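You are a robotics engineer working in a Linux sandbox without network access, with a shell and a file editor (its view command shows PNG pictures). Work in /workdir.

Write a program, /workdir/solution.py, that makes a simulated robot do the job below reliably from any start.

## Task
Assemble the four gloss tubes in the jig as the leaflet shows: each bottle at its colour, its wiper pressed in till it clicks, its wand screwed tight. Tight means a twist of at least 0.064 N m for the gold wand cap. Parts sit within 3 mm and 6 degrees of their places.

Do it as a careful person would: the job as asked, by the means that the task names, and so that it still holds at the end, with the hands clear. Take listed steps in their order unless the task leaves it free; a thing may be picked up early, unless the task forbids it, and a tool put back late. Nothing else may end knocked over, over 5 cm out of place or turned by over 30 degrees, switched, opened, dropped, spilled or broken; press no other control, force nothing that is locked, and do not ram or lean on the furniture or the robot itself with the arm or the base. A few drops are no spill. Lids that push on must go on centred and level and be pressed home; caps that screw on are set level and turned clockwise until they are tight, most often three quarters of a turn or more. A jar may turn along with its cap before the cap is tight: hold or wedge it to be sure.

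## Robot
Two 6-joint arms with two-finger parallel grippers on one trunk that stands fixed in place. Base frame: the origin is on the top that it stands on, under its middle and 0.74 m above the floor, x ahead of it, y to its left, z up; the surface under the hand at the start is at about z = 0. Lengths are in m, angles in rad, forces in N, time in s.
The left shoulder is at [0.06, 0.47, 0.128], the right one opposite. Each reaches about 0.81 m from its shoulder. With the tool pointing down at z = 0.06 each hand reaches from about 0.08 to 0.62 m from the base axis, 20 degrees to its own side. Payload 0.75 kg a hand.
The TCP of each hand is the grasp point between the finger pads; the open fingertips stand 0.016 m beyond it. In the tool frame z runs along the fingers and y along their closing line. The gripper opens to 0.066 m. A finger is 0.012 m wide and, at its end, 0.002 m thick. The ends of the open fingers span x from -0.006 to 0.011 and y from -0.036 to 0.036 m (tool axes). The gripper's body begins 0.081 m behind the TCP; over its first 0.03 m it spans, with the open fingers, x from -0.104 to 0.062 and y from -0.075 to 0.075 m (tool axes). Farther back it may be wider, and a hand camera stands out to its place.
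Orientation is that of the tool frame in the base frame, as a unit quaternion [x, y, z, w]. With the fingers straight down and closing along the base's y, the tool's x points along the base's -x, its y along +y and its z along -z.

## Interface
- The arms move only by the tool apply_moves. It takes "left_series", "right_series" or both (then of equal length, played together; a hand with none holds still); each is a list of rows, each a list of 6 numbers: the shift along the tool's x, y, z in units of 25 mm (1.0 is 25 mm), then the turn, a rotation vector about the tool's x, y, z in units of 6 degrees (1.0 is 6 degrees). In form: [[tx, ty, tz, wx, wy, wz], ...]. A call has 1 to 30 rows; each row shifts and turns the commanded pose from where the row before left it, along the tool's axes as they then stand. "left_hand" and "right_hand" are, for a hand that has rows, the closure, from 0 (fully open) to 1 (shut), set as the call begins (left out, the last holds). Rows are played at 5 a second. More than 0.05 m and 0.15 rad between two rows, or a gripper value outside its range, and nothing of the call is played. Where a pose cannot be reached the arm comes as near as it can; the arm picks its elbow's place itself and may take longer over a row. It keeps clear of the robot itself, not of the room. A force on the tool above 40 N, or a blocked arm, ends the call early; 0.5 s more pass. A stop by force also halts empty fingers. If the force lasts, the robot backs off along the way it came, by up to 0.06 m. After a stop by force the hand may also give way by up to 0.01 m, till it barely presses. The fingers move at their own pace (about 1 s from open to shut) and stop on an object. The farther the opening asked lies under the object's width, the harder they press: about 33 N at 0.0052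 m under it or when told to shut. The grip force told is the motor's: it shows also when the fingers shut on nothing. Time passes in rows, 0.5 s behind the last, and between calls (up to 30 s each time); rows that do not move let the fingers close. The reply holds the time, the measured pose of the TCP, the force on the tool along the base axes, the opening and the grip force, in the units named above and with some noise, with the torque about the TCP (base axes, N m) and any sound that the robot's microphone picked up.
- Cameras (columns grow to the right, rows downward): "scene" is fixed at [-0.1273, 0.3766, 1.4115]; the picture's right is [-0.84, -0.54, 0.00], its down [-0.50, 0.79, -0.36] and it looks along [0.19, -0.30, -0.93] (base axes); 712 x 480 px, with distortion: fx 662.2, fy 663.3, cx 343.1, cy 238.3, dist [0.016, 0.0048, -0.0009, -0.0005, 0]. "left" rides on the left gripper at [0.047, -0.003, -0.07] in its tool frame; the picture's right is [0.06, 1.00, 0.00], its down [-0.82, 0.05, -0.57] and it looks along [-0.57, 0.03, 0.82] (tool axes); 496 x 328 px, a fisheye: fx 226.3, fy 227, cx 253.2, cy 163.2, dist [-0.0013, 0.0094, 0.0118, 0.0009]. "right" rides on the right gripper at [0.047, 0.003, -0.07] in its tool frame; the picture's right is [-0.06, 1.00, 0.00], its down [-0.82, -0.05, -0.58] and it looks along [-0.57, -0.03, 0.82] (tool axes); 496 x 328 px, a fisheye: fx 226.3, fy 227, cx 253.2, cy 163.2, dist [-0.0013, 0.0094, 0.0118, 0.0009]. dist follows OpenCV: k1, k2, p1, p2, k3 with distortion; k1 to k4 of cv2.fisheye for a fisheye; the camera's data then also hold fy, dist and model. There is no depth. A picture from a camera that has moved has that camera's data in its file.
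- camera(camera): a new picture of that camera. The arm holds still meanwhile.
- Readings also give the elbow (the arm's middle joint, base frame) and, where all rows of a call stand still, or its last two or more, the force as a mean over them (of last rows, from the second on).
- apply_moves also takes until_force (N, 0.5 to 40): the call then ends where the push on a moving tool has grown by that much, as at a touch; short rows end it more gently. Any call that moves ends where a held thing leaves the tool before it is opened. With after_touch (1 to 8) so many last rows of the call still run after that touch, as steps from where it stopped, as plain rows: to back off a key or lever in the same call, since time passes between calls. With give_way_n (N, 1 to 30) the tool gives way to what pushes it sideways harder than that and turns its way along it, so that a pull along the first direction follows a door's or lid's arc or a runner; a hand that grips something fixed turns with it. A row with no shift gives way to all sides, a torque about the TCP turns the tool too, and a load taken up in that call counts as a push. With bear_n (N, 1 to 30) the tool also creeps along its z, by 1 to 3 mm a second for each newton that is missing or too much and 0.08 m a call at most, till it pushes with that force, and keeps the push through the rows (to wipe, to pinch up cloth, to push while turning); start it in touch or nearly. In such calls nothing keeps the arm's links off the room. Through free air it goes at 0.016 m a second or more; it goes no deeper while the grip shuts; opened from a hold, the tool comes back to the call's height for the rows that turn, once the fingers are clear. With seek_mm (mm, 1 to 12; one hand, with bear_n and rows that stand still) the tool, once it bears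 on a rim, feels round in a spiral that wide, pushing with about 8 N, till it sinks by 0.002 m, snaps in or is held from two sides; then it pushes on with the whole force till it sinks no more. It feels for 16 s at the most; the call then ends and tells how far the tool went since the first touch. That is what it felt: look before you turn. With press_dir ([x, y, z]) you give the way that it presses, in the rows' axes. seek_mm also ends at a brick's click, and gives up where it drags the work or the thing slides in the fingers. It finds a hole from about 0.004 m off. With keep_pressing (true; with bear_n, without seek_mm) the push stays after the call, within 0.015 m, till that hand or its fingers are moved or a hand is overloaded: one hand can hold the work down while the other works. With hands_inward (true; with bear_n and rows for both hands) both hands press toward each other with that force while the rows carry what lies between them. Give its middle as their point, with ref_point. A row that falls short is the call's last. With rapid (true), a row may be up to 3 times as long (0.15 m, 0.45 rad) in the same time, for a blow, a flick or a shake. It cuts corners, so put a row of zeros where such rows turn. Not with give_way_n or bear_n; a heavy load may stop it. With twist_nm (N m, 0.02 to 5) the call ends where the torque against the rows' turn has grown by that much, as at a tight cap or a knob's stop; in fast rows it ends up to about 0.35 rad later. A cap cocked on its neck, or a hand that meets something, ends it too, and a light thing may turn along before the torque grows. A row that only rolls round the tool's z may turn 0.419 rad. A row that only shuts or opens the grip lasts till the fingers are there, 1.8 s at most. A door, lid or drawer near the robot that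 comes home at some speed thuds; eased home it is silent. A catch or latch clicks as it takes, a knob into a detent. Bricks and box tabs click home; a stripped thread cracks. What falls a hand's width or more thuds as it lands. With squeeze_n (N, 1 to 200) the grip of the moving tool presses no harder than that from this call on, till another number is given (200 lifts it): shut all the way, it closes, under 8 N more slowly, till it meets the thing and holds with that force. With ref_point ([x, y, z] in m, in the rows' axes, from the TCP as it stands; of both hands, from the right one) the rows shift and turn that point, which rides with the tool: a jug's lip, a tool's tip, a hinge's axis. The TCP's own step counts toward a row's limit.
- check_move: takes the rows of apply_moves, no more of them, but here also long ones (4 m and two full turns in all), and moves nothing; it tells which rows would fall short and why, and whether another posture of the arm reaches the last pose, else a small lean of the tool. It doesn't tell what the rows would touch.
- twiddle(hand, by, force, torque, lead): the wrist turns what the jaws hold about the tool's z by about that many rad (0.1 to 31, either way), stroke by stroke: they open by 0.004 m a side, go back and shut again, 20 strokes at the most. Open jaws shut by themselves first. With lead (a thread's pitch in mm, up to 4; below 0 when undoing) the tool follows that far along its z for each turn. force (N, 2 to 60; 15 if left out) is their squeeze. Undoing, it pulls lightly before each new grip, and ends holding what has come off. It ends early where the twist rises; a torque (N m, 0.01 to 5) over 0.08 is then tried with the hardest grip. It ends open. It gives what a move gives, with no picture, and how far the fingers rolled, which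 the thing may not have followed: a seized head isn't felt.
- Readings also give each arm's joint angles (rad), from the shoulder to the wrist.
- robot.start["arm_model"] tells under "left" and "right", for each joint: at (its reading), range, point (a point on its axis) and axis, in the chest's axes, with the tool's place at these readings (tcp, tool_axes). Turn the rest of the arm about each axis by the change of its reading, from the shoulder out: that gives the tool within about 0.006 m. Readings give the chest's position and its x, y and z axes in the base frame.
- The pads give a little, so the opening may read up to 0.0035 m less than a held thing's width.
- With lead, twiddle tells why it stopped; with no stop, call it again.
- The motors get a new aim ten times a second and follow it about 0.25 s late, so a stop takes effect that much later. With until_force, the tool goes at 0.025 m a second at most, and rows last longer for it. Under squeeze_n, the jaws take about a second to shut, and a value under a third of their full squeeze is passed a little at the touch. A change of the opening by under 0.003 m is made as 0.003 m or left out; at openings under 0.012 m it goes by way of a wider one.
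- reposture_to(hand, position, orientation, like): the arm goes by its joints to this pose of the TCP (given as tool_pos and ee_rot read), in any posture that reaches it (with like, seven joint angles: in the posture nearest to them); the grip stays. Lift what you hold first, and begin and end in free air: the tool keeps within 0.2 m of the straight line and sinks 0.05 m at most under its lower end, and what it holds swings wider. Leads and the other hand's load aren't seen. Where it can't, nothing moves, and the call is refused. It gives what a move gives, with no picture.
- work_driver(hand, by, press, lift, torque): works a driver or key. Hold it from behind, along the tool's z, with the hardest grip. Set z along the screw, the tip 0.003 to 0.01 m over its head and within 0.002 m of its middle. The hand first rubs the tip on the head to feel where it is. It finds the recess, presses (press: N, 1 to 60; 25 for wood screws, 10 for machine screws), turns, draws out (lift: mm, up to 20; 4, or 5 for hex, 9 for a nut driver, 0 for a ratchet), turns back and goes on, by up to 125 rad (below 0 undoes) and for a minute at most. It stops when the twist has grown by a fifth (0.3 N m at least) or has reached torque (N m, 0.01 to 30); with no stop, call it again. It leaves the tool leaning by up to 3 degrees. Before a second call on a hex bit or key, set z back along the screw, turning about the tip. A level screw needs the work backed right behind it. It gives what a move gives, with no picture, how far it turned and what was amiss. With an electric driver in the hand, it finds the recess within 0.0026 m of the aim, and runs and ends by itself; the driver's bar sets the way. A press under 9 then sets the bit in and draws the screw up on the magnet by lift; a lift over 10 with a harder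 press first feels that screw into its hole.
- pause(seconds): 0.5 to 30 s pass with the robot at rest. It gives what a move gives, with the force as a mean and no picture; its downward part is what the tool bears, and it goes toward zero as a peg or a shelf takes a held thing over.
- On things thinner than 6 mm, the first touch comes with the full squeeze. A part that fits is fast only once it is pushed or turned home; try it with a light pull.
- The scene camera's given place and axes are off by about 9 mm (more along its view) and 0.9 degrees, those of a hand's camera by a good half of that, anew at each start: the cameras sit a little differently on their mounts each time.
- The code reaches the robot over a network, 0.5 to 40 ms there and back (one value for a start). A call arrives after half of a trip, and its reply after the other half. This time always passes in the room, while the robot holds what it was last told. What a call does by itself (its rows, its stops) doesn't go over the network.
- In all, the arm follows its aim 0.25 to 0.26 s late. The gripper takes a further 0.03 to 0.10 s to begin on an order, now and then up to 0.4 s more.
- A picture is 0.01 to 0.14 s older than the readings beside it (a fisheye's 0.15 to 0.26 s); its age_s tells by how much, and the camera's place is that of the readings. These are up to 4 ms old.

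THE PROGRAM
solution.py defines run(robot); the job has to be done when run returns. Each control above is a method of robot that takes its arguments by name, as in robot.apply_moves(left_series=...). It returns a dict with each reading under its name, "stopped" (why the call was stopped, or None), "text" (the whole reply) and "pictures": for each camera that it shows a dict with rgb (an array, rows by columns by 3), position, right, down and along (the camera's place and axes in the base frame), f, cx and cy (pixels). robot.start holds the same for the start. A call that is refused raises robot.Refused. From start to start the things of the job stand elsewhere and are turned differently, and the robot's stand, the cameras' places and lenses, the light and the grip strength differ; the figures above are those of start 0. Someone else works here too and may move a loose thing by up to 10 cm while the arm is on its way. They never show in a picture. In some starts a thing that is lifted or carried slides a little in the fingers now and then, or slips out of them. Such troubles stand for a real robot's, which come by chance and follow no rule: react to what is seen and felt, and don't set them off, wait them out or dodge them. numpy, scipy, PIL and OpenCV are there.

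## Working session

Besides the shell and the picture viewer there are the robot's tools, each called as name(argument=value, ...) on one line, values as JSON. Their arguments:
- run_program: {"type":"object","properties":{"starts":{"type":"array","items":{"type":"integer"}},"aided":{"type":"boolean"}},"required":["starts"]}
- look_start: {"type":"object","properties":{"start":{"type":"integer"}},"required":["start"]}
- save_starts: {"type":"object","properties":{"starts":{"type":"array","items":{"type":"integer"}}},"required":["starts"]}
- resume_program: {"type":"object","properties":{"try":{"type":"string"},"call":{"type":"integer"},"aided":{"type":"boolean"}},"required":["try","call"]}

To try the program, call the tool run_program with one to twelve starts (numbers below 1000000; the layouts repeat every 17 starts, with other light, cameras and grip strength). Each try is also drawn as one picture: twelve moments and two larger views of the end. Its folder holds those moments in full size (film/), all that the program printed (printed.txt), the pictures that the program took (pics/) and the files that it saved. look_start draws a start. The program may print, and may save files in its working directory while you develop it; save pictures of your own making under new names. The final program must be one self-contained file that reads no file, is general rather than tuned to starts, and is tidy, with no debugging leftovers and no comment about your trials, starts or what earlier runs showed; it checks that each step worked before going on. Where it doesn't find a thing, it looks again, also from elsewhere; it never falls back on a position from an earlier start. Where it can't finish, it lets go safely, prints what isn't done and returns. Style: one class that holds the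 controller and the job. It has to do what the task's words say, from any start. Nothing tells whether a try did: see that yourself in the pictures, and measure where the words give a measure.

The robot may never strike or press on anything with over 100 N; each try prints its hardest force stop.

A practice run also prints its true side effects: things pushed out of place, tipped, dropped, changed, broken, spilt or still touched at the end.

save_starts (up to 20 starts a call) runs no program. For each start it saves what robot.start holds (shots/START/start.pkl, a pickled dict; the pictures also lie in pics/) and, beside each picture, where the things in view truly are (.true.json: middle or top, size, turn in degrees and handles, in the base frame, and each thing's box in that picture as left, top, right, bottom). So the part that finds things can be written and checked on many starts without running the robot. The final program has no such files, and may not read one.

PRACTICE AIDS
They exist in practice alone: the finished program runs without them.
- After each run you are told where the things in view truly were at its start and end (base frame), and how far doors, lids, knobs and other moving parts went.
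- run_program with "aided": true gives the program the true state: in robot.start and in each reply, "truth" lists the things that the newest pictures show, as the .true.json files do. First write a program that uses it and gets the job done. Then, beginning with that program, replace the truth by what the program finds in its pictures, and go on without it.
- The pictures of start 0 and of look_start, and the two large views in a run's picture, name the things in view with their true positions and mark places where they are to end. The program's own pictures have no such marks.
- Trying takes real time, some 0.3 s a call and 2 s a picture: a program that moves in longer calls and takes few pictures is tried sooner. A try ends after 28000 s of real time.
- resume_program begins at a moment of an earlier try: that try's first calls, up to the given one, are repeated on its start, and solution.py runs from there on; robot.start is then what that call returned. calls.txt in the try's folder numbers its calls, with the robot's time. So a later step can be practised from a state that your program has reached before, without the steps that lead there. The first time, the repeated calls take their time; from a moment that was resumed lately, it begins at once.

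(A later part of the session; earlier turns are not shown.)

```bash
cd /workdir; cat src/50_motion.py
```

```text
# ---------------------------------------------------------------- the job

SURVEY = np.array([(0.36, 0.44), (0.22, 0.47), (0.14, 0.37), (0, 0.36), (0.1, 0.24), (0.3, 0.29), (0.41, 0.21), (0.22, 0.12)])
# The left hand's views of the jig: distance, then slant, bearing and heading in degrees. The right hand's mirror them.
JIG_VIEWS = ((0.27, 0, 0, 0), (0.2, 25, 0, 0), (0.2, 25, 180, 20), (0.23, 30, 90, -90), (0.21, 15, 180, -170),
             (0.24, 48, 60, -100), (0.24, 48, 125, -50))
LIFT = np.array([2.5, 8, 25, 55, 85]) * MM  # heights over a grasp on the way down to it
TIGHT_TWIST = 0.064  # N m


def new_thing(kind, T=None, seen=False):
    return Record(kind=kind, pieces=SHAPES[kind], pose=T, seen=seen, doubts=0)


class Setback(Exception):
    """A step did not work; the job looks again and tries anew."""


class GlossTubeJob:
    def __init__(self, robot):
        self.robot = robot
        self.reading = robot.start
        self.random = np.random.default_rng(0)
        self.arms = {hand: self.new_arm(hand) for hand in SIDE}
        # The furniture and the loose parts; the pose of one that is not `seen` is out of date.
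        self.things = [new_thing(kind) for kind in (*FURNITURE, *COLOURS, *["wiper", "wand"] * len(COLOURS))]
        self.jig = self.things[0]
        self.stages = dict.fromkeys(COLOURS, EMPTY)
        self.fixtures = FIXTURES + UNSEEN
        self.clutter = np.zeros((0, 2))  # spots where something lies that is no part of the job
        self.views = []
        self.hints = []  # kinds of things, with spots to look for them
        self.clicks = 0
        self.tries = 0  # how often the present step has failed

    # ------------------------------------------------------------ controller

    def new_arm(self, hand):
        """What is known of an arm: its calibration, its joints' friction, and the pose that it is aimed at."""
        aim, q = self.read_pose(hand), self.joints(hand)
        if aim[2, 2] < -np.cos(2 * DEG):  # an arm that is aimed straight down sags at its shoulder
            q[1] = np.pi - q[2] - q[4]
            aim = forward(hand, q)
        return Record(offset=np.zeros(6), mount=CAMERA_MOUNT[hand], balance=1, aim=aim, way=np.zeros(6), bias=np.zeros(6),
                      play=np.array([2.5, 9, 5, 2.5, 2.5, 3]) * 1e-3, held=None)

    def read_pose(self, hand):
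        return pose(self.reading[hand + "_tool_pos"], Rotation.from_quat(self.reading[hand + "_ee_rot"]).as_matrix())

    def joints(self, hand):
        return inverse(hand, self.read_pose(hand))

    def opening(self, hand):
        return self.reading[hand + "_grip_width"]

    def tool(self, hand):
        """Where the tool truly is."""
        return forward(hand, self.joints(hand) + self.arms[hand].offset)

    def posture(self, hand, T):
        """What the joints read when the tool truly is at T."""
        return inverse(hand, T) - self.arms[hand].offset

    def play(self, hand, aims, **options):
        """Sends aims as rows. Tells whether all of them were played."""
        arm = self.arms[hand]
        for first in range(0, len(aims), 30):
            chain = np.array([arm.aim, *aims[first:first + 30]])
            steps = inv(chain[:-1]) @ chain[1:]
            rows = np.c_[steps[:, :3, 3] / (25 * MM), rotvec(steps[:, :3, :3]) / (6 * DEG)]
            self.reading = self.robot.apply_moves(**{hand + "_series": rows.tolist()}, **options)
            self.clicks += len(re.findall("heard.*(snap|click)", self.reading["text"]))
            arm.aim = chain[-1]
            if self.reading["stopped"] or "out of reach" in self.reading["text"]:
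                arm.aim, arm.way = self.read_pose(hand), np.zeros(6)
                return False
        return True

    def drive(self, hand, commands, **options):
        """Takes the aim through joint commands, in rows as long as they may be."""
        aims, last = [], inverse(hand, self.arms[hand].aim)
        for command in commands:
            for count in itertools.count(1):
                chain = forward(hand, np.linspace(last, command, count + 1))
                steps = inv(chain[:-1]) @ chain[1:]
                if norm(steps[:, :3, 3], axis=1).max() < 0.045 and norm(rotvec(steps[:, :3, :3]), axis=1).max() < 0.147:
                    break
            aims.extend(chain[1:])
            last = command
        return self.play(hand, aims, **options)

    def lag(self, hand, q):
        """How far a command must lead each joint for the joint to reach q, going its present way."""
        arm = self.arms[hand]
        lead = arm.bias + arm.play * arm.way
        lead[1] += shoulder_load(hand, q) * (0.0014 * arm.way[1] - 0.0012) + 0.002
        return lead

    def follow(self, hand, postures, learn=True, **options):
        """Leads the joints through postures against their friction; free moves teach it more of that friction."""
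        arm = self.arms[hand]
        begin = last = self.joints(hand)
        commands = []
        for q in postures:
            moving = np.abs(q - last) > 0.0025
            arm.way = np.where(moving, np.sign(q - last), arm.way)
            last = np.where(moving, q, last)
            commands.append(q + self.lag(hand, q))
        done = self.drive(hand, commands, **options)
        if done and learn:
            miss = np.clip(postures[-1] - self.joints(hand), -0.01, 0.01) * (np.abs(postures[-1] - begin) > 0.005)
            arm.bias += 0.3 * miss
            arm.play = np.maximum(arm.play + 0.1 * miss * arm.way, 0.001)
        return done

    def glide(self, hand, *poses, step=15 * MM, **options):
        """Moves the tool straight from pose to pose."""
        postures = self.posture(hand, np.vstack([between(A, B, step) for A, B in zip([self.tool(hand), *poses], poses)]))
        if joint_room(postures).min() < -0.13:
            raise Setback("a straight move is out of reach")
        return self.follow(hand, postures, **options)

    def miss(self, hand, T, point=PAD):
        """Shift of a point of the tool, and turn, that are still to go to T."""
        now = self.tool(hand)
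        return np.r_[spot(T, point) - spot(now, point), rotvec(T[:3, :3] @ now[:3, :3].T)]

    def settle(self, hand, T, point=PAD, slack=(0.7 * MM, 1.2 * MM), tries=4):
        """Brings a point of the tool to its place at T, moving as few joints as will do."""
        arm = self.arms[hand]
        slack = np.array([slack[0], slack[0], slack[1], DEG, DEG, DEG])
        for _ in range(tries):
            error = self.miss(hand, T, point) / slack
            if np.abs(error).max() < 1:
                return
            q, now = self.joints(hand), self.tool(hand)
            near = forward(hand, q + arm.offset + 1e-4 * np.eye(6))
            J = (np.c_[spot(near, point) - spot(now, point), rotvec(near[:, :3, :3] @ now[:3, :3].T)] / slack).T / 1e-4
            subsets = J * grid(*[(0, 1)] * 6)[1:, None, :]
            across = np.swapaxes(subsets, 1, 2)
            steps = (inv(across @ subsets + 400 * np.eye(6)) @ across) @ error
            doubt = np.where(np.sign(steps) == arm.way, 0.001, 0.002)
            step = steps[np.argmin(np.sum((steps @ J.T - error) ** 2, 1) + np.sum((subsets * doubt[:, None]) ** 2, (1, 2)))]
            turning = (step != 0) & (np.sign(step) != arm.way)
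            arm.way = np.where(turning, np.sign(step), arm.way)
            self.drive(hand, [np.where(turning, q + self.lag(hand, q), inverse(hand, arm.aim)) + step])

    def relax(self, hand):
        """Takes the push off the joints, so that the tool stays put while the fingers move."""
        self.arms[hand].way, q = np.zeros(6), self.joints(hand)
        self.drive(hand, [q + self.lag(hand, q)])

    def fingers(self, hand, opening, **options):
        """Opens or shuts the fingers on the spot."""
        self.play(hand, [self.arms[hand].aim], **{hand + "_hand": 1 - opening / FULL_OPENING}, **options)

    def roll(self, hand, angle, advance=0.0, **options):
        """Rolls the hand about the fingers' axis, clockwise as it sees it, while it advances along that axis."""
        shares = np.linspace(0, 1, int(abs(angle) / 0.4) + 2)[1:]
        return self.play(hand, self.arms[hand].aim @ pose(np.outer(shares * advance, UP), turn(Z, shares * angle)), **options)

    def rest(self):
        self.reading = self.robot.pause(seconds=0.5)

    # ------------------------------------------------------------ planning

    def known(self, *left_out):
        """The pieces and poses of the things whose places are known."""
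        return [(thing.pieces, thing.pose) for thing in self.things
                if thing.pose is not None and (thing.seen or thing.kind in FURNITURE) and not any(thing is t for t in left_out)]

    def clearance(self, hand, q, opening, ignore=None, floor=0.0, underway=False):
        """How near the arm comes to anything, up to 40 mm, at each of the postures q.

        When it is under way its load counts too, and the other arm where it stands instead of where it parks.
        """
        arm, other = self.arms[hand], OTHER[hand]
        balls = np.pad(np.vstack([finger_points(width) for width in np.atleast_1d(opening)]), ((0, 0), (0, 1)))
        if underway and arm.held:
            balls = np.vstack([balls_around(arm.held.pieces, arm.held.grip), balls])
        centres, radii = arm_balls(hand, q + arm.offset, balls)
        radii[len(balls):] += 5 * MM
        gaps = np.minimum(centres[..., 2] - radii - floor, 40 * MM)
        fixtures = self.fixtures + ([] if underway else KEEP_OUT)
        for pieces, T in self.known(ignore) + [([piece], np.eye(4)) for piece in fixtures]:
            ends = np.array([piece.middle + side * piece.half for piece in pieces for side in (-1, 1)])
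            away = centres - spot(T, (ends.min(0) + ends.max(0)) / 2)
            near = np.einsum("...i,...i", away, away) < (norm(np.ptp(ends, axis=0)) / 2 + radii + gaps.min(1, keepdims=True)) ** 2
            if near.any():
                gaps[near] = np.minimum(gaps[near], distance(centres[near], pieces, T) - radii[np.nonzero(near)[1]])
        others, sizes = arm_balls(other, self.joints(other) if underway else PARKED[other], [[0, 0, -0.02, 0.04]])
        apart = norm(centres[:, len(balls) - 1:, None] - others, axis=-1) - radii[len(balls) - 1:, None] - sizes - 25 * MM
        return np.min([gaps.min(1), apart.min((1, 2)), self_clearance(hand, q + arm.offset) + 20 * MM], 0)

    def route(self, hand, goal, opening):
        """Postures by which the arm gets to a goal posture, high over the mat and well clear of everything."""
        begin, held = self.joints(hand), self.arms[hand].held
        options = dict(opening=opening, floor=45 * MM, underway=True)
        ends = np.minimum(self.clearance(hand, np.array([begin, goal]), **options) - 2 * MM, 30 * MM)
        lift = np.array([0, -1, 0.3, 0, 0.3, 0])
        routes = [[begin, goal]]
        for amount in (0.1, 0.2, 0.35, 0.5):
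            routes += [[begin, (begin + goal) / 2 + amount * lift, goal], [begin, begin + amount * lift, goal],
                       [begin, goal + amount * lift, goal], [begin, begin + amount * lift, goal + amount * lift, goal]]
        for spread in np.linspace(0, 0.55, 400):
            amounts, shares = self.random.uniform(0, 0.5, 2), self.random.uniform(0, 1, 6)
            halfway = begin + shares * (goal - begin) + self.random.normal(0, spread, 6) + amounts.mean() * lift
            routes.append([begin, begin + amounts[0] * lift / 2, halfway, goal + amounts[1] * lift / 2, goal])
        for corners, care in zip(routes, np.linspace(1, 0.2, len(routes))):
            corners = [begin, *(np.clip(q, JOINT_LOW, JOINT_HIGH) for q in corners[1:-1]), goal]
            path = np.vstack([np.linspace(a, b, int(np.abs(b - a).max() / 0.04) + 2) for a, b in zip(corners, corners[1:])])
            if held and held.kind in COLOURS:  # an open bottle stays about upright
                upright = (forward(hand, path) @ held.grip)[:, 2, 2]
                if upright.min() < min(upright[0], upright[-1]) - 0.3:
                    continue
            gone = np.abs(path[:, None] - [begin, goal]).max(-1)
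            needed = np.minimum((ends + care * 0.06 * np.maximum(gone - 0.03, 0)).min(1), care * 30 * MM)
            if np.all(self.clearance(hand, path, **options) >= needed):
                return corners[1:]
        raise Setback("no free way for the %s arm" % hand)

    def travel(self, hand, goal, opening=None):
        """Goes to a posture through free air, easing in; empty fingers may change their opening on the way."""
        options = {} if opening is None else {hand + "_hand": 1 - opening / FULL_OPENING}
        corners = [self.joints(hand)] + self.route(hand, goal, max(self.opening(hand), opening or 0))
        left = np.abs(goal - corners[-2]).max()
        easing = [goal + (corners[-2] - goal) * rest / left for rest in (0.05, 0.012) if left > 1.3 * rest]
        if not self.follow(hand, corners[1:-1] + easing + [goal], **options):
            raise Setback("the %s arm was stopped on its way" % hand)

    def park(self, hand):
        if np.abs(PARKED[hand] - self.joints(hand)).max() > 0.1:
            self.travel(hand, PARKED[hand])

    def viewpoint(self, hand, target, distance, slant=0.0, bearing=0.0, heading=None):
        """A free posture from which the camera sees a point from about this distance, slant and bearing."""
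        outward = np.arctan2(*(np.asarray(target) - SHOULDER[hand])[1::-1])
        headings = outward + np.arange(-120, 121, 30) * DEG if heading is None else heading + np.arange(-30, 31, 15) * DEG
        yaw, lean_x, lean_y, scale = grid(headings, *[np.arange(-45, 46, 15) * DEG] * 2, (1, 0.8, 1.25)).T
        lean = rot(np.c_[lean_x, lean_y, 0 * yaw]) @ rot(slant * np.array([-np.sin(bearing), np.cos(bearing), 0]))
        R = lean @ turn(Z, yaw) @ turn(Y, 12 * DEG) @ TOOL_DOWN  # puts the point above the fingers in the picture
        eyes = target + lean[:, :, 2] * distance * scale[:, None]
        q = self.posture(hand, pose(eyes - R @ self.arms[hand].mount[:3, 3], R))
        cost = (4 * np.hypot(lean_x, lean_y) + 3 * np.abs(np.log(scale)) + 0.4 * np.abs(q - self.joints(hand)).max(1)
                + (0.3 if heading is None else 1.5) * np.abs(yaw - np.mean(headings)))
        order = [i for i in np.argsort(cost) if joint_room(q[i]) > 0][:200]
        if order:
            free = self.clearance(hand, q[order], FULL_OPENING, floor=60 * MM, underway=True) > 20 * MM
            if free.any():
                return q[order[np.argmax(free)]]
        return None

    def before_mat(self, hand, T):
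        """A free posture near T in which the camera sees the held part against the bare mat."""
        arm, shifts = self.arms[hand], grid(*[np.arange(-0.12, 0.121, 0.03)] * 2, (0, 0.04))
        eye, things = (T @ arm.mount)[:3, 3], [*self.known(), (self.fixtures, np.eye(4))]
        outline = np.vstack([piece.edges[::5, 0] for piece in arm.held.pieces]) * [2, 2, 1.1]
        rays = unit(place(T @ arm.held.grip, outline) - eye)
        cost = np.array([hidden(there + rays * there[2] / np.maximum(-rays[:, 2:], 0.3), there, things).mean()
                         for there in eye + shifts]) + 2 * norm(shifts, axis=1)
        q = self.posture(hand, pose(shifts) @ T)
        free = (joint_room(q) > 0) & (self.clearance(hand, q, self.opening(hand), underway=True) > 15 * MM)
        return q[np.argmin(cost + 2 * ~free)]

    def approaches(self, hand, tools, rises, opening, ignore=None, stay=0.1):
        """How awkward it is to come straight down to each of some tool poses; infinite where it can't be done."""
        q = self.posture(hand, raised(tools[:, None], rises))
        room, lean = joint_room(q).min(1), np.arccos(np.clip(-tools[:, 2, 2], -1, 1))
        cost = lean ** 2 + 3 * np.abs(tools[:, 2, 1]) + np.exp(-room / 0.12) + stay * np.abs(q[:, -1] - self.joints(hand)).max(1)
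        able = (room > 0) & (lean < 75 * DEG) & (np.ptp(q, axis=1).max(1) < 1)
        cost[~able] = np.inf
        if able.any():
            gaps = self.clearance(hand, q[able].reshape(-1, 6), opening, ignore).reshape(-1, len(rises))
            brush = np.maximum(0.5 - gaps.min(1) / MM, 0)  # where there is no other way, a finger may brush a neighbour
            cost[able] += np.where(brush < 4.5, 2 * brush + 5 * np.exp(-gaps[:, 1:].min(1) / (4 * MM)), np.inf)
            tips = place(tools, finger_corners(np.max(opening))[:, 0].reshape(-1, 3))
            low = np.isfinite(cost) & (tips[..., 2].min(1) < 10 * MM)
            if low.any():  # keep the fingertips off whatever else lies on the mat
                cost[low] += 2 * np.nan_to_num(plan_of(self.views, tips[low].astype("f4"), ["solid"])["solid"]).mean(1)
        return Record(cost=cost, tools=tools, tops=q[:, -1])

    def choices(self, hand, kind, T, rises, **options):
        """For each hold of a part at T, the approaches to it from all round its axis."""
        way = HANDLING[kind]
        return [self.approaches(hand, T @ yaws(way.step) @ hold.tool, rises, (hold.opening, hold.width), **options)
                for hold in way.holds]

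    def best_grasp(self, hand, kind, takes, leaves=()):
        """The hold and the approach that suit both ends of a move best; after a failure, chance has a say."""
        grasps = []
        for hold, take, leave in itertools.zip_longest(HANDLING[kind].holds, takes, leaves):
            cost = take.cost + hold.cost + self.random.uniform(0, 0.7 * self.tries, len(take.cost))
            if leave:
                cost += np.min(leave.cost + 0.1 * np.abs(take.tops[:, None] - leave.tops).max(-1), 1)
            i = np.argmin(cost)
            grasps.append(Record(cost=cost[i], hand=hand, hold=hold, tool=take.tools[i], top=take.tops[i], leaves=leaves))
        return min(grasps, key=lambda grasp: grasp.cost)

    def sidestep(self, hand, tool, rises, opening, ignore):
        """A small shift that gives the fingers more room on their way down to a pose."""
        shifts = np.vstack([0 * UP, 7 * MM * yaws(45)[:, :3, 0]])
        q = self.posture(hand, raised((pose(shifts) @ tool)[:, None], rises))
        gaps = self.clearance(hand, q.reshape(-1, 6), opening, ignore).reshape(len(shifts), -1).min(1)
        return pose(shifts[np.argmax(np.minimum(gaps, 8 * MM) - 0.3 * norm(shifts, axis=1) - (joint_room(q).min(1) < -0.05))])

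    def free_spots(self, near):
        """Some spots of bare mat with room around them, the nearest to a point first."""
        spots = grid(np.arange(0.14, 0.43, 0.02), np.arange(-0.38, 0.39, 0.02), [0])
        disc = grid(*[np.arange(-0.048, 0.05, 0.008)] * 2, [0])
        clutter = plan_of(self.views, (spots[:, None] + disc[norm(disc, axis=1) < 0.05]).astype("f4"), ["solid"])["solid"]
        room = np.min([distance(spots, pieces, T) for pieces, T in self.known()], 0)
        room = np.minimum(room, distance(spots, FIXTURES, np.eye(4)) - 0.06)
        cost = norm(spots - near, axis=1) - 2 * np.minimum(room, 0.1) + 4 * np.nan_to_num(clutter, nan=1).mean(1)
        chosen = []
        for i in np.argsort(cost):
            if room[i] > 0.055 and all(norm(spots[i] - other) > 0.08 for other in chosen):
                chosen.append(spots[i])
        return chosen[:8]

    def resting_places(self, kind, near, stances=None):
        """Poses in which a part can be set down on the mat, to be taken again."""
        ways, places = resting(kind), []
        if stances is None:
            stances = [*ways[0][::15], *(ways[1][::6] if kind == "wiper" else [])]
        for free, stance in itertools.product(self.free_spots(near), stances):
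            balls = balls_around(SHAPES[kind], stance)
            offset = free - (balls[:, :3].min(0) + balls[:, :3].max(0)) * [0.5, 0.5, 0]
            if min((distance(balls[:, :3] + offset, *thing) - balls[:, 3]).min() for thing in self.known()) > 15 * MM:
                places.append(pose(offset) @ stance)
        return places
```

```bash
cd /workdir; cat src/60_seeing.py
```

```text
    # ------------------------------------------------------------ seeing

    def look(self, hand):
        """Takes a picture with a hand's camera, once the hand has come to rest."""
        self.rest()
        view = Record(hand=hand, joints=self.joints(hand), opening=self.opening(hand),
                      lens=self.robot.camera(camera=hand)["pictures"][hand])
        self.develop(view)
        return view

    def develop(self, view):
        arm = self.arms[view.hand]
        view.tool = forward(view.hand, view.joints + arm.offset)
        vars(view).update(picture_of(view.lens, arm.balance), pose=view.tool @ arm.mount)
        view.clear = clear_pixels(view, arm.mount, view.opening)

    def tour(self, hand, stations):
        """Takes pictures from those viewpoints that the hand can get to."""
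        self.park(OTHER[hand])
        views = []
        for station in stations:
            goal = self.viewpoint(hand, *station)
            if goal is not None:
                with contextlib.suppress(Setback):
                    self.travel(hand, goal, None if self.arms[hand].held else FULL_OPENING)
                    views.append(self.look(hand))
        return views

    def survey(self, hand, scatter=0.0):
        """Pictures of a hand's half of the mat."""
        targets = SURVEY * [1, SIDE[hand]] + self.random.uniform(-scatter, scatter, SURVEY.shape)
        return self.tour(hand, [(np.r_[target, 0], 0.29) for target in targets])

    def calibrate(self, scatter):
        """Surveys the mat, and finds from the fingers and the jig where the hands and their cameras truly are."""
        views, mounts = [], {}
        for hand, arm in self.arms.items():
            own = self.survey(hand, scatter)
            if len(own) < 4:
                raise Setback("the %s hand can't get to its viewpoints" % hand)
            mounts[hand] = fit_mount(hand, own)
            arm.mount, arm.balance = mounts[hand].pose, MAT_COLOUR / mat_colour([view.lens for view in own])
            for view in own:
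                self.develop(view)
            views += own
        sightings = list(filter(None, (sight_jig(view, [0.27, 0], (0.22, 0.25)) for view in views)))
        if not sightings:
            raise Setback("the jig is not in sight")
        jig = levelled(max(sightings, key=lambda seen: seen.worth).pose)
        for hand in reversed(SIDE):
            side = SIDE[hand]
            own = self.tour(hand, [(spot(jig, [0, 0.03 * side, 0.034]), reach, slant * DEG, side * bearing * DEG, side * heading * DEG)
                                   for reach, slant, bearing, heading in JIG_VIEWS])
            sightings += filter(None, (sight_jig(view, jig[:3, 3], (0.14, 0.14)) for view in own))
            views += own
        arms, jig, agreeing = adjust(sightings, mounts)
        if min(agreeing.values()) < 4 or sum(agreeing.values()) < 0.7 * len(sightings):
            raise Setback("the pictures of the jig don't agree")
        for hand, arm in self.arms.items():
            arm.offset, arm.mount = arms[hand]
        for view in views:
            self.develop(view)
        self.views, self.jig.pose, self.jig.seen = views, jig, True

    def search(self, views, thing, area):
        """Places where something like a thing shows within an area, the most convincing first."""
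        large, places = thing.kind in FURNITURE, []
        furniture = [other for other in self.things if other.seen and other.kind in FURNITURE]
        others = [(other.pieces, other.pose) for other in furniture]
        levels = [(0, area)]
        for other in [] if large else furniture:
            half = np.abs(other.pose[:2, :2]) @ other.pieces[0].half[:2] + 10 * MM
            corners = np.clip(other.pose[:2, 3] + [-half, half], *area)
            levels += [(level * MM, corners) for level in LEVELS.get(other.kind, ()) if np.ptp(corners, axis=0).min() > 0]
        cell = (6 if large else 2 if thing.kind == "wiper" else 2.5) * MM
        spread = np.array([10, 10, 1, 0.5, 0.5, 5] if large else [4, 4, 2, 5, 5, 10]) * MM_DEG
        for (level, corners), stances in itertools.product(levels, resting(thing.kind)):
            stances = raised(stances, level)
            if min(spot(stances[0], piece.middle)[2] for piece in thing.pieces) < 0:
                continue
            count = 4 if level or thing.kind in COLOURS else 10
            for score, T in sweep(views, TEMPLATES[thing.kind], stances, corners.mean(0), np.ptp(corners, axis=0) / 2, cell, count):
                centre, best = middle(thing.kind, T), best_views(views, thing.pieces, T, others)
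                if best and rests_on(centre, level, others):
                    found = best_fit(best, thing.pieces, look_alikes(thing.kind, T), spread, thing.pieces[0].middle,
                                     reaches=(10, 7, 5, 3, 2) if large else (4, 3, 2), others=others, sway=1)
                    places.append(Record(pose=supported(thing.kind, found.pose, T), worth=found.share ** 2 * np.sqrt(score)))
        return sorted(places, key=lambda found: -found.worth)

    def missing(self, kind):
        return [thing for thing in self.things if thing.kind == kind and not thing.seen]

    def take_stock(self, views, area=AREA):
        """Searches an area for all things whose places aren't known. Gives the spots that would bear a closer look."""
        doubtful = []
        for kind in filter(self.missing, SHAPES):
            least, spots = {"wiper": 0.17, "wand": 0.14}.get(kind, 0.055) * 0.85 ** self.tries, []
            for found in self.search(views, self.missing(kind)[0], area):
                centre = middle(kind, found.pose)
                if (not self.missing(kind) or found.worth < 0.03
                        or any(distance(centre, other.pieces, other.pose) < 3 * MM for other in self.things if other.seen)):
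                    continue
                cluttered = norm(self.clutter - centre[:2], axis=1).min(initial=1) < 6 * MM
                if found.worth > (0.3 if cluttered else least):
                    thing = min(self.missing(kind), key=lambda thing: 1 if thing.pose is None else norm(thing.pose[:3, 3] - centre))
                    thing.pose, thing.seen = found.pose, True
                elif kind not in FURNITURE and not cluttered and all(norm(centre - other) > 0.08 for other in spots):
                    spots.append(centre)
            doubtful += [(kind, centre) for centre in spots[:3]]
        return doubtful

    def note_clutter(self):
        """Once all the job's things are known, whatever else shows on the mat is not to be taken for one of them."""
        if all(thing.seen for thing in self.things) and not len(self.clutter):
            spots = grid(*(np.arange(*ends, 4 * MM) for ends in AREA.T), [4 * MM])
            spots = spots[plan_of(self.views, spots.astype("f4"), ["solid"])["solid"] > 0.6]
            self.clutter = spots[np.min([distance(spots, *thing) for thing in self.known()], 0) > 40 * MM, :2]

    def look_everywhere(self):
        self.views = [view for hand in SIDE for view in self.survey(hand, 0.03)]
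        self.hints += self.take_stock(self.views)

    def follow_hints(self):
        """Takes a closer look at the spots where something has gone missing or was seen in doubt."""
        while self.hints:
            kind, centre = self.hints.pop(0)
            hand = min(SIDE, key=lambda hand: norm(centre - SHOULDER[hand]) + 0.3 * bool(self.arms[hand].held))
            bearings = (np.array([0, 120, 240]) + self.random.uniform(0, 120)) * DEG
            for colour, stage in self.stages.items():  # it may have fallen into a tube
                neck = spot(self.foot(colour), NECK_TOP * UP)
                if self.missing(kind) and next_part(colour, stage) == kind and norm((neck - centre)[:2]) < 40 * MM:
                    for view in self.tour(hand, [(neck, 0.14, 20 * DEG, bearings[0])]):
                        self.find_in_tube(view, colour, self.see_tube(view, colour))
            if self.missing(kind):
                views = self.tour(hand, [(centre * [1, 1, 0] + 0.03 * turn(Z, way)[:, 0], 0.22, 14 * DEG, way) for way in bearings])
                self.views = self.views[-33:] + views
                self.take_stock(views, centre[:2] + np.array([[-0.15], [0.15]]))

    def lose(self, thing):
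        thing.seen = False
        thing.doubts += 1
        self.hints.append((thing.kind, middle(thing.kind, thing.pose)))
        raise Setback("the %s is not where it was" % NAMES[thing.kind])

    def in_view(self, view, *left_out):
        """What may hide a thing in a view."""
        held = self.arms[view.hand].held
        return self.known(*left_out) + ([(held.pieces, view.tool @ held.grip)] if held else [])

    def see_again(self, view, thing, shifts=(-5 * MM, 0, 5 * MM)):
        """Measures a thing's place anew in a close view. Tells whether it is there."""
        lying = abs(thing.pose[2, 2]) < 0.7
        spread = np.array([4, 4, 1.2, 2.5, 2.5, 6] if lying else [4, 4, 0.7, 0.5, 0.5, 6]) * MM_DEG
        if norm(view.pose[:3, 3] - thing.pose[:3, 3]) < 0.13:  # from this near, its size tells how far it is
            spread[2] *= 3
        starts = [shift @ T for T in look_alikes(thing.kind, thing.pose) for shift in pose(grid(shifts, shifts, [0]))]
        found = best_fit([view], thing.pieces, starts, spread, thing.pieces[0].middle,
                         reaches=(8, 5, 3, 2, 2), others=self.in_view(view, thing))
        there = found.share > (0.33 if thing.kind in COLOURS else 0.42) * 0.85 ** min(thing.doubts, 2)
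        if there:
            thing.pose = found.pose
        return there

    def see_surroundings(self, view, thing):
        """Measures anew the things around a part that is to be taken, so that the fingers can keep clear of them."""
        centre = middle(thing.kind, thing.pose)
        for other in self.things:
            if other.seen and other is not thing and distance(centre, other.pieces, other.pose) < 50 * MM:
                if other.kind in FURNITURE:
                    found = fit([view], other.pieces, other.pose, np.array([4, 4, 0.3, 0.1, 0.1, 1]) * MM_DEG,
                                pose(centre), (8, 5, 3, 2), self.in_view(view, other))
                    other.pose = found.pose if found.share > 0.4 else other.pose
                else:
                    self.see_again(view, other, (0,))

    def see_in_hand(self, view, least=0.4):
        """Measures how a part sits between the fingers, if at least a share of its outline is found. Gives that share."""
        held = self.arms[view.hand].held
        self.feel_held(view.hand)
        if held.kind == "wiper":  # too dim in the hand's shadow; it stays as it was taken
            return 0
        frame, spread = view.tool @ pose(held.hold.point), np.array([2, 0.7, 2, 1, 2, 1.5]) * MM_DEG
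        slides = grid((0, -6, 6), [0], (0, -6, 6), [0], (0, -9, 9, -18, 18, -27, 27), [0]) * MM_DEG
        fits = [fit([view], held.pieces, T, spread, frame, (7, 5, 3, 2, 2)) for T in nudged(view.tool @ held.grip, frame, slides)]
        found = max(fits, key=lambda found: found.shown * (found.share - 1 / 3 + 0.08 * (found is fits[0])))
        if found.share > least:
            held.grip = inv(view.tool) @ fit([view], held.pieces, found.pose, spread, frame, (3, 2)).pose
        return found.share

    def see_tube(self, view, colour):
        """Measures the jig and one of its tubes in a close view. Gives the pose of that tube's foot."""
        starts = pose(grid((0, -7 * MM, 7 * MM), (0, -7 * MM, 7 * MM), [0])) @ levelled(self.jig.pose)
        found = best_fit([view], self.jig.pieces, starts, np.array([6, 6, 1.5, 0.5, 0.5, 2]) * MM_DEG, POCKETS[colour] + 24 * MM * UP,
                         reaches=(10, 7, 5, 3, 2, 2), others=self.in_view(view, self.jig))
        if found.share < 0.42 * 0.8 ** self.tries:
            self.lose(self.jig)
        self.jig.pose = found.pose
        foot, pieces = self.foot(colour), assembled(parts_of(colour, self.stages[colour]))
        if pieces:
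            found = fit([view], pieces, foot, np.array([0.5, 0.5, 0.2, 0.4, 0.4, 1]) * MM_DEG, None, (3, 2, 2), self.in_view(view))
            foot = found.pose
        return foot

    def seated(self, view, colour, foot, stage):
        """Whether the part that a tube gets at a stage shows in its place."""
        kind, height = parts_of(colour, stage)[-1]
        spread = np.array([1, 1, 1.5, 1.5, 1.5, 2]) * MM_DEG
        found = fit([view], SHAPES[kind], raised(foot, height), spread, None, (4, 3, 2), self.in_view(view))
        return found.share > 0.3

    def see_wiper(self, view, foot):
        """How a wiper sits in a bottle's neck: straight, unless it clearly looks cocked."""
        others, spread = self.in_view(view), np.array([1.2, 1.2, 1, 6, 6, 6]) * MM_DEG
        fits = [fit([view], SHAPES["wiper"], T, spread, pose(middle("wiper", T)), (4, 3, 2), others)
                for tilt in (0, 28, 48, 70, 95) for T in foot @ wiper_in_neck(tilt)]
        return max(fits, key=lambda found: found.share + 0.06 * (found is fits[0]))

    def bare(self, view, colour, foot):
        """Whether the coloured rim of a bottle's neck shows all round."""
        rim = place(foot, 7 * MM * yaws(15)[:, :3, 0] + NECK_TOP * UP)
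        return np.percentile(sample(view.cues[CUES.index(colour)], project(view, rim)), 25) > 0.3

    def find_in_tube(self, view, colour, foot):
        """Looks for a missing part in the tube that needs it, and moves the tube on a stage if it is in its place."""
        stage = self.stages[colour]
        part = self.missing(next_part(colour, stage))[-1]
        if part.kind == "wiper":
            found = self.see_wiper(view, foot)
            there = found.share > 0.53 or not self.bare(view, colour, foot)
            if there and found.pose[2, 2] < np.cos(15 * DEG):
                part.pose, part.seen, there = found.pose, True, False
        else:
            there = self.seated(view, colour, foot, stage + 1)
        if there:
            self.things = [thing for thing in self.things if thing is not part]
            self.set_stage(colour, stage + 1)
        return there

    def check_tube(self, view, colour):
        """Makes sure that the part last put into a tube is in its place. Gives the pose of the tube's foot."""
        foot, stage = self.see_tube(view, colour), self.stages[colour] - 1
        if next_part(colour, stage):
            part = new_thing(next_part(colour, stage), foot)
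            self.things.append(part)
            self.set_stage(colour, stage)
            if not self.find_in_tube(view, colour, foot):
                if part.seen:
                    raise Setback("the %s tube's wiper has caught in the neck" % colour)
                self.lose(part)
        return foot

    def feel_held(self, hand):
        """Makes sure that the fingers still hold their part."""
        arm = self.arms[hand]
        if self.opening(hand) < 0.4 * arm.held.hold.width:
            part, arm.held = arm.held, None
            part.pose = self.tool(hand) @ part.grip
            self.things.append(part)
            self.lose(part)
```

```bash
cd /workdir; cat src/70_job.py
```

```text
    # ------------------------------------------------------------ handling

    def foot(self, colour):
        return self.jig.pose @ pose(POCKETS[colour])

    def set_stage(self, colour, stage):
        self.stages[colour] = stage
        self.jig.pieces = SHAPES["jig"] + [piece for colour, stage in self.stages.items()
                                           for piece in moved(assembled(parts_of(colour, stage)), POCKETS[colour])]

    def go_over(self, hand, T, rise, point=PAD, **options):
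        """Brings the tool exactly over T: first across, then down."""
        T = raised(T, rise)
        drop = max(self.tool(hand)[2, 3] - T[2, 3], 0)
        if np.abs(self.posture(hand, T) - self.joints(hand)).max() > 0.5:
            self.travel(hand, self.posture(hand, raised(T, drop)))
        if not self.glide(hand, *raised(T, [drop, 0] if drop > 25 * MM else [0])):
            raise Setback("the %s arm was stopped" % hand)
        self.settle(hand, T, point, **options)

    def rise(self, hand, height):
        """Lifts the tool straight up, as far as the arm reaches."""
        postures = self.posture(hand, raised(self.tool(hand), np.linspace(0, height, int(height / (20 * MM)) + 2)))
        limit = min(joint_room(postures[0]), 0) - 0.08
        return self.follow(hand, [postures[0], *itertools.takewhile(lambda q: joint_room(q) > limit, postures[1:])][1:] or postures[:1],
                           learn=False)

    def take(self, part, grasp):
        """Picks a part up, looking at it twice on the way down."""
        hand, way = grasp.hand, HANDLING[part.kind]
        self.park(OTHER[hand])
        self.travel(hand, grasp.top, grasp.hold.opening)
        view = self.look(hand)
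        if not self.see_again(view, part):
            self.lose(part)
        self.see_surroundings(view, part)
        takes = self.choices(hand, part.kind, part.pose, LIFT, ignore=part, stay=2)
        grasp = self.best_grasp(hand, part.kind, takes, grasp.leaves)
        if np.isinf(grasp.cost):
            raise Setback("there is no room to take the %s" % NAMES[part.kind])
        if abs(grasp.hold.opening - self.opening(hand)) > 3 * MM:
            self.fingers(hand, grasp.hold.opening)
        relative = inv(part.pose) @ grasp.tool
        aside = self.sidestep(hand, grasp.tool, np.linspace(way.clear, LIFT[-1], 5), grasp.hold.opening, part)
        self.go_over(hand, aside @ grasp.tool, way.clear + 3 * MM, slack=(1.5 * MM, 2 * MM))
        if not self.see_again(self.look(hand), part, (-2.5 * MM, 0, 2.5 * MM)):
            self.lose(part)
        caught = part.kind == "wiper" and middle(part.kind, part.pose)[2] > 79 * MM
        tool = raised(part.pose @ relative, 1.5 * MM * caught)  # the fingers must not take the bottle's neck along
        self.go_over(hand, tool, way.clear)
        if not self.glide(hand, tool, learn=False) or self.miss(hand, tool)[2] < -5 * MM:
            raise Setback("the fingers met something beside the %s" % NAMES[part.kind])
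        self.settle(hand, tool, slack=(MM, 1.2 * MM), tries=2)
        self.relax(hand)
        self.fingers(hand, 0, squeeze_n=way.squeeze)
        if not -(2.9 + 0.7 * self.tries) * MM < self.opening(hand) - grasp.hold.width < 1.2 * MM:
            self.fingers(hand, grasp.hold.opening)
            self.lose(part)
        offset = self.miss(hand, part.pose @ relative, grasp.hold.point)[:3] @ tool[:3, :3]
        offset[Y] = 0  # the fingers centre it between them
        self.things = [thing for thing in self.things if thing is not part]
        self.arms[hand].held, part.hold, part.grip, part.doubts = part, grasp.hold, pose(offset) @ inv(grasp.hold.tool), 0
        self.rise(hand, LIFT[-1])
        self.feel_held(hand)

    def best_release(self, hand, places, rises, stay=0.1):
        """The best tool pose for leaving the held part in one of some poses, or None."""
        held = self.arms[hand].held
        if not places:
            return None
        tools = np.concatenate([T @ yaws(HANDLING[held.kind].step) @ inv(held.grip) for T in places])
        cost = self.approaches(hand, tools, rises, (held.hold.opening, held.hold.width), stay=stay).cost
        cost += 3 * norm(tools[:, :3, 3] - self.tool(hand)[:3, 3], axis=1)
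        return tools[np.argmin(cost)] if np.isfinite(cost.min()) else None

    def let_go(self, hand, rise):
        arm = self.arms[hand]
        self.relax(hand)
        self.feel_held(hand)
        self.fingers(hand, arm.held.hold.opening)
        part, arm.held = arm.held, None
        self.rise(hand, rise)
        return part

    def put_down(self, hand, places=None):
        """Sets the held part on the bare mat: in a way that it can rest in, or else as near to upright as it goes."""
        held, near = self.arms[hand].held, self.tool(hand)[:3, 3] * [1, 1, 0]
        tool = self.best_release(hand, places or self.resting_places(held.kind, near), LIFT)
        steady = tool is not None
        for T in sorted(pose(R=turn(Y, np.array([-35, 0, 35]) * DEG) @ TOOL_DOWN) @ held.grip, key=lambda T: -T[2, 2]):
            if tool is None:
                lowest = min(place(T, piece.edges[:, 0])[:, 2].min() for piece in held.pieces)
                tool = self.best_release(hand, self.resting_places(held.kind, near, yaws(90) @ raised(T, -lowest)), LIFT)
        if tool is None:
            raise Setback("there is no place to set the %s down" % NAMES[held.kind])
        self.park(OTHER[hand])
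        self.travel(hand, self.posture(hand, raised(tool, LIFT[-1])))
        T = tool @ held.grip
        self.see_in_hand(self.look(hand))
        tool = T @ inv(held.grip)
        self.go_over(hand, tool, 10 * MM)
        self.glide(hand, raised(tool, -1.5 * MM), step=4 * MM, learn=False)
        self.let_go(hand, LIFT[-1])
        held.pose, held.doubts = T, 0
        self.things.append(held)
        if not steady:
            self.lose(held)

    def clear_out(self, parts):
        """Moves one of some parts that lie awkwardly, or else a part that hems them in, to the open mat."""
        centres = np.array([middle(part.kind, part.pose) for part in parts])
        loose = [thing for thing in self.things
                 if thing.seen and thing.kind not in FURNITURE and distance(centres, thing.pieces, thing.pose).min() < 45 * MM]
        grasps = [(part, self.best_grasp(hand, part.kind, self.choices(hand, part.kind, part.pose, LIFT, ignore=part)))
                  for part in loose for hand in SIDE]
        part, grasp = min(grasps, key=lambda pair: pair[1].cost + pair[0].doubts + 6 * (pair[0].kind != parts[0].kind))
        if np.isinf(grasp.cost):
            for part in parts:
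                part.seen = False
            raise Setback("no %s can be taken where it lies" % NAMES[parts[0].kind])
        self.take(part, grasp)
        self.put_down(grasp.hand)

    def fetch(self, kind, seat, rises):
        """Gets a part of a kind into a hand so that it can go to its seat, by way of the mat if it must."""
        if not any(thing.kind == kind and thing.seen for thing in self.things):
            self.look_everywhere()
            self.follow_hints()
        parts = [thing for thing in self.things if thing.kind == kind and thing.seen]
        if not parts:
            raise Setback("no %s is in sight" % NAMES[kind])
        caught = next((part for part in parts if norm(middle(kind, part.pose) - seat[:3, 3]) < 20 * MM), None)
        parts = [caught] if caught else parts
        leaves = {hand: self.choices(hand, kind, seat, rises, ignore=caught) for hand in SIDE}
        if all(np.isinf(leave.cost).all() for hand in SIDE for leave in leaves[hand]):
            raise Setback("no hand can bring a %s to its place" % NAMES[kind])
        takes = [(part, hand, self.choices(hand, kind, part.pose, LIFT, ignore=part)) for part in parts for hand in SIDE]
        part, grasp = min(((part, self.best_grasp(hand, kind, take, leaves[hand])) for part, hand, take in takes),
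                          key=lambda pair: pair[1].cost + pair[0].doubts)
        cost, relay = grasp.cost, None
        for T in self.resting_places(kind, (middle(kind, part.pose) + seat[:3, 3]) * [0.5, 0.5, 0]) if cost > 7 else []:
            halfway = {hand: self.choices(hand, kind, T, LIFT) for hand in SIDE}
            onward = min(self.best_grasp(hand, kind, halfway[hand], leaves[hand]).cost for hand in SIDE)
            for other, hand, take in takes if onward < 5 else []:
                first = self.best_grasp(hand, kind, take, halfway[hand])
                if first.cost + onward < cost + (0 if relay is not None else 3):
                    cost, part, grasp, relay = first.cost + onward, other, first, T
            if relay is not None and cost < 8:
                break
        if np.isinf(cost):
            self.clear_out(parts)
            return
        self.take(part, grasp)
        if relay is not None:
            self.put_down(grasp.hand, [relay])

    def lower(self, hand, tool, way):
        """Feels the held part down to its seat; where it lands on the rim, it tries a little to each side."""
        tip = spot(self.arms[hand].held.grip, way.foot * UP)
        ahead = unit(tool[:3, 0] * [1, 1, 0])
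        for shift in [0 * UP, *(2.5 * MM * turn(Z, np.array([0, 180, 60, 240, 120, 300]) * DEG) @ ahead)]:
            T = pose(shift) @ tool
            self.go_over(hand, T, way.entry + 4 * MM, tip)
            for rise in way.way_in:
                moving = self.glide(hand, raised(T, rise), step=6 * MM, learn=False)
                self.feel_held(hand)
                height = -self.miss(hand, T, tip)[2]
                if not moving or height > rise + 3.5 * MM:
                    break
            if height < way.home:
                return True
            self.rise(hand, way.entry + 5 * MM - height)
        return False

    def insert(self, colour):
        """Takes a tube to its next stage by putting in its bottle, its wiper or its wand."""
        stage = self.stages[colour] + 1
        kind, height = parts_of(colour, stage)[-1]
        way, seat = HANDLING[kind], raised(self.foot(colour), height)
        rises = np.linspace(way.way_in[-1] + 7 * MM, way.entry + 45 * MM, 5)
        for hand, arm in self.arms.items():
            if arm.held and (arm.held.kind != kind or arm.held.doubts or self.best_release(hand, [seat], rises) is None):
                self.put_down(hand)
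        hand = next((hand for hand, arm in self.arms.items() if arm.held), None)
        if hand is None:
            self.fetch(kind, seat, rises)
            return
        held = self.arms[hand].held
        self.park(OTHER[hand])

        def release(stay):
            tool = self.best_release(hand, [seat], rises, stay)
            if tool is None:
                held.doubts += 1
                raise Setback("the %s has slid in the fingers" % NAMES[kind])
            return tool

        share = 0
        if kind == "wand":  # its white stem doesn't show against the jig
            self.travel(hand, self.before_mat(hand, raised(release(0.1), rises[-1])))
            share = self.see_in_hand(self.look(hand))
        self.travel(hand, self.posture(hand, raised(release(0.1), rises[-1])))
        for looks in range(4):
            view = self.look(hand)
            self.see_in_hand(view, max(share - 0.1, 0.4))
            seat = self.see_tube(view, colour) @ pose(height * UP)
            tool, tip = release(3), spot(held.grip, way.foot * UP)
            if looks and norm(self.miss(hand, tool, tip)[:2]) < 3 * MM:
                break
            self.go_over(hand, tool, way.entry + 10 * MM, tip, slack=(1.5 * MM, 2 * MM))
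        clicks = self.clicks
        if not self.lower(hand, tool, way):
            held.doubts += 1
            raise Setback("the %s doesn't go in" % NAMES[kind])
        self.let_go(hand, way.clear + 20 * MM)
        self.set_stage(colour, WIPER_HOME if kind == "wiper" and self.clicks > clicks else stage)
        self.check_tube(self.look(hand), colour)

    def come_down_on(self, colour, height, point, opening):
        """Brings the better placed hand straight over a tube. Gives it, and its pose with a point of it at that height."""
        def options(foot):
            return foot @ pose(height * UP) @ yaws(15) @ pose(R=TOOL_DOWN) @ pose(-point)

        rises = np.array([4, 10, 40]) * MM
        hand, ways = min(((hand, self.approaches(hand, options(self.foot(colour)), rises, opening)) for hand in SIDE),
                         key=lambda pair: pair[1].cost.min())
        if np.isinf(ways.cost.min()):
            raise Setback("no hand gets straight over the %s tube" % colour)
        i = np.argmin(ways.cost + self.random.uniform(0, self.tries, len(ways.cost)))
        self.park(OTHER[hand])
        self.travel(hand, ways.tops[i], 40 * MM)
        self.go_over(hand, options(self.check_tube(self.look(hand), colour))[i], 20 * MM, point, slack=(1.5 * MM, 2 * MM))
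        return hand, options(self.see_tube(self.look(hand), colour))[i]

    def press(self, colour):
        """Pushes a wiper's flange down with both fingertips until it clicks."""
        hand, tool = self.come_down_on(colour, parts_of(colour, WIPER_IN)[-1][1] + WIPER_TOP, PAD, 10 * MM)
        self.fingers(hand, 9.5 * MM)
        self.go_over(hand, tool, 5 * MM)
        clicks = self.clicks
        for depth in np.array([0, 6, 11, 15, 19, 23, 27, 31]) * MM:
            if not self.glide(hand, raised(tool, -depth), step=1, learn=False) or self.clicks > clicks:
                break
        self.rise(hand, 40 * MM)
        if self.clicks == clicks:
            raise Setback("the %s tube's wiper didn't click" % colour)
        self.set_stage(colour, WIPER_HOME)

    def twist(self, hand):
        """The torque that resists a clockwise turn of the hand."""
        return self.reading[hand + "_moment"][2]

    def screw(self, colour):
        """Turns a wand's cap clockwise, stroke by stroke, until the twist shows that it is tight."""
        opening = 37 * MM
        hand, tool = self.come_down_on(colour, parts_of(colour, WAND_IN)[-1][1] + CAP_TOP - MM, np.zeros(3), opening)
        side = -SIDE[hand]  # the sign with which the last joint turns clockwise
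        rolls = np.arange(-2.8, 2.81, 0.1) - side * self.posture(hand, tool)[5]
        free = self.clearance(hand, self.posture(hand, tool @ pose(R=turn(Z, rolls))), opening) > MM
        first, last = rolls[~free & (rolls < 0)].max(initial=rolls[0] - 0.1) + 0.1, rolls[~free & (rolls > 0)].min(initial=rolls[-1] + 0.1) - 0.1
        self.go_over(hand, tool, 0, np.zeros(3))
        start, turned, tight, friction = side * self.joints(hand)[5], 0.0, False, []

        def angle():
            return side * self.joints(hand)[5] - start

        while not tight and turned < 7 * np.pi and last - first > 0.8:
            self.fingers(hand, opening)
            self.roll(hand, first - angle())
            for _ in range(2):
                self.roll(hand, 0.05)
                friction.append(self.twist(hand))
            self.settle(hand, tool @ pose(min(turned / (2 * np.pi), 2) * PITCH * UP, turn(Z, angle())), np.zeros(3), (MM, 1.5 * MM), 3)
            self.fingers(hand, 0, squeeze_n=22 + 4 * self.tries)  # the fingers slip before the thread can strip
            twists = np.zeros(5)
            while not tight and angle() < last - 0.1 and 17 * MM < self.opening(hand) < 24 * MM:
                step = 0.1 if twists[-2:].max() > TIGHT_TWIST else min(last - angle(), 0.33)
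                self.roll(hand, step, step * PITCH / (2 * np.pi))
                turned += step
                twists = np.r_[twists[1:], self.twist(hand) - np.mean(friction)]
                tight = twists.min() > TIGHT_TWIST and twists.mean() > 1.6 * TIGHT_TWIST
            if not 17 * MM < self.opening(hand) < 24 * MM:
                break
        self.fingers(hand, opening)
        self.rise(hand, 45 * MM)
        if not tight:
            raise Setback("the %s tube's cap didn't come tight" % colour)
        self.set_stage(colour, TIGHT)
        view = self.look(hand)
        if not self.seated(view, colour, self.see_tube(view, colour), TIGHT):
            self.set_stage(colour, WAND_IN)
            raise Setback("the %s tube's cap isn't down" % colour)

    # ------------------------------------------------------------ the whole job

    def prepare(self):
        """Calibrates, and finds the furniture and the parts."""
        for hand in sorted(SIDE, key=lambda hand: -abs(self.tool(hand)[1, 3])):
            self.park(hand)
        self.calibrate(0.03 * bool(self.tries))
        self.hints = self.take_stock(self.views)
        if not all(thing.seen for thing in self.things if thing.kind in FURNITURE):
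            self.look_everywhere()
        leaflet = self.things[FURNITURE.index("leaflet")]
        back = leaflet.pose[0, 3] + 0.14 if leaflet.seen else self.jig.pose[0, 3] + 0.4  # the leaflet stands before the wall
        self.fixtures = [*FIXTURES, wall(back / MM)]

    def advance(self, colour):
        """Works on a tube until it is at its next stage."""
        stage = self.stages[colour]
        self.follow_hints()
        self.note_clutter()
        if not self.jig.seen:
            self.look_everywhere()
        if not self.jig.seen:
            raise Setback("the jig is not in sight")
        if stage in (WIPER_IN, WAND_IN):
            self.empty_hands()
            (self.press if stage == WIPER_IN else self.screw)(colour)
        for _ in range(5):
            if self.stages[colour] == stage:
                self.insert(colour)

    def empty_hands(self):
        for hand, arm in self.arms.items():
            if arm.held:
                self.put_down(hand)

    def recover(self):
        """After a setback: notes what has slipped from the fingers, and lifts the hands away from the work."""
        for hand, arm in self.arms.items():
            if arm.held:
                with contextlib.suppress(Setback):
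                    self.feel_held(hand)
            lowest = min(spot(self.tool(hand), PAD)[2], spot(self.tool(hand) @ arm.held.grip, HANDLING[arm.held.kind].foot * UP)[2] if arm.held else 1)
            if lowest < 0.12:
                self.rise(hand, 0.125 - lowest)

    def attempt(self, step, *arguments):
        """Runs a step, and tells whether it went without a setback."""
        try:
            step(*arguments)
            return True
        except (Setback, self.robot.Refused) as setback:
            print("Setback:", setback)
        with contextlib.suppress(Setback, self.robot.Refused):
            self.recover()
        return False

    def run(self):
        ready, failures = False, collections.Counter()
        while not ready and self.tries < 3:
            ready = self.attempt(self.prepare)
            self.tries += 1
        while ready:
            pending = [(stage, failures[colour, stage] // 3, order, colour) for order, (colour, stage) in enumerate(self.stages.items())
                       if stage < TIGHT and failures[colour, stage] < 7]
            if not pending:
                break
            stage, *_, colour = min(pending)
            self.tries = failures[colour, stage]
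            self.attempt(self.advance, colour)
            failures[colour, stage] += self.stages[colour] <= stage
        self.attempt(self.empty_hands)
        for hand in SIDE:
            self.attempt(self.park, hand)
        for colour, stage in self.stages.items():
            print("The %s tube is %s." % (colour, "finished" if stage == TIGHT else "not finished: " + TO_DO[stage]))


def run(robot):
    GlossTubeJob(robot).run()
```

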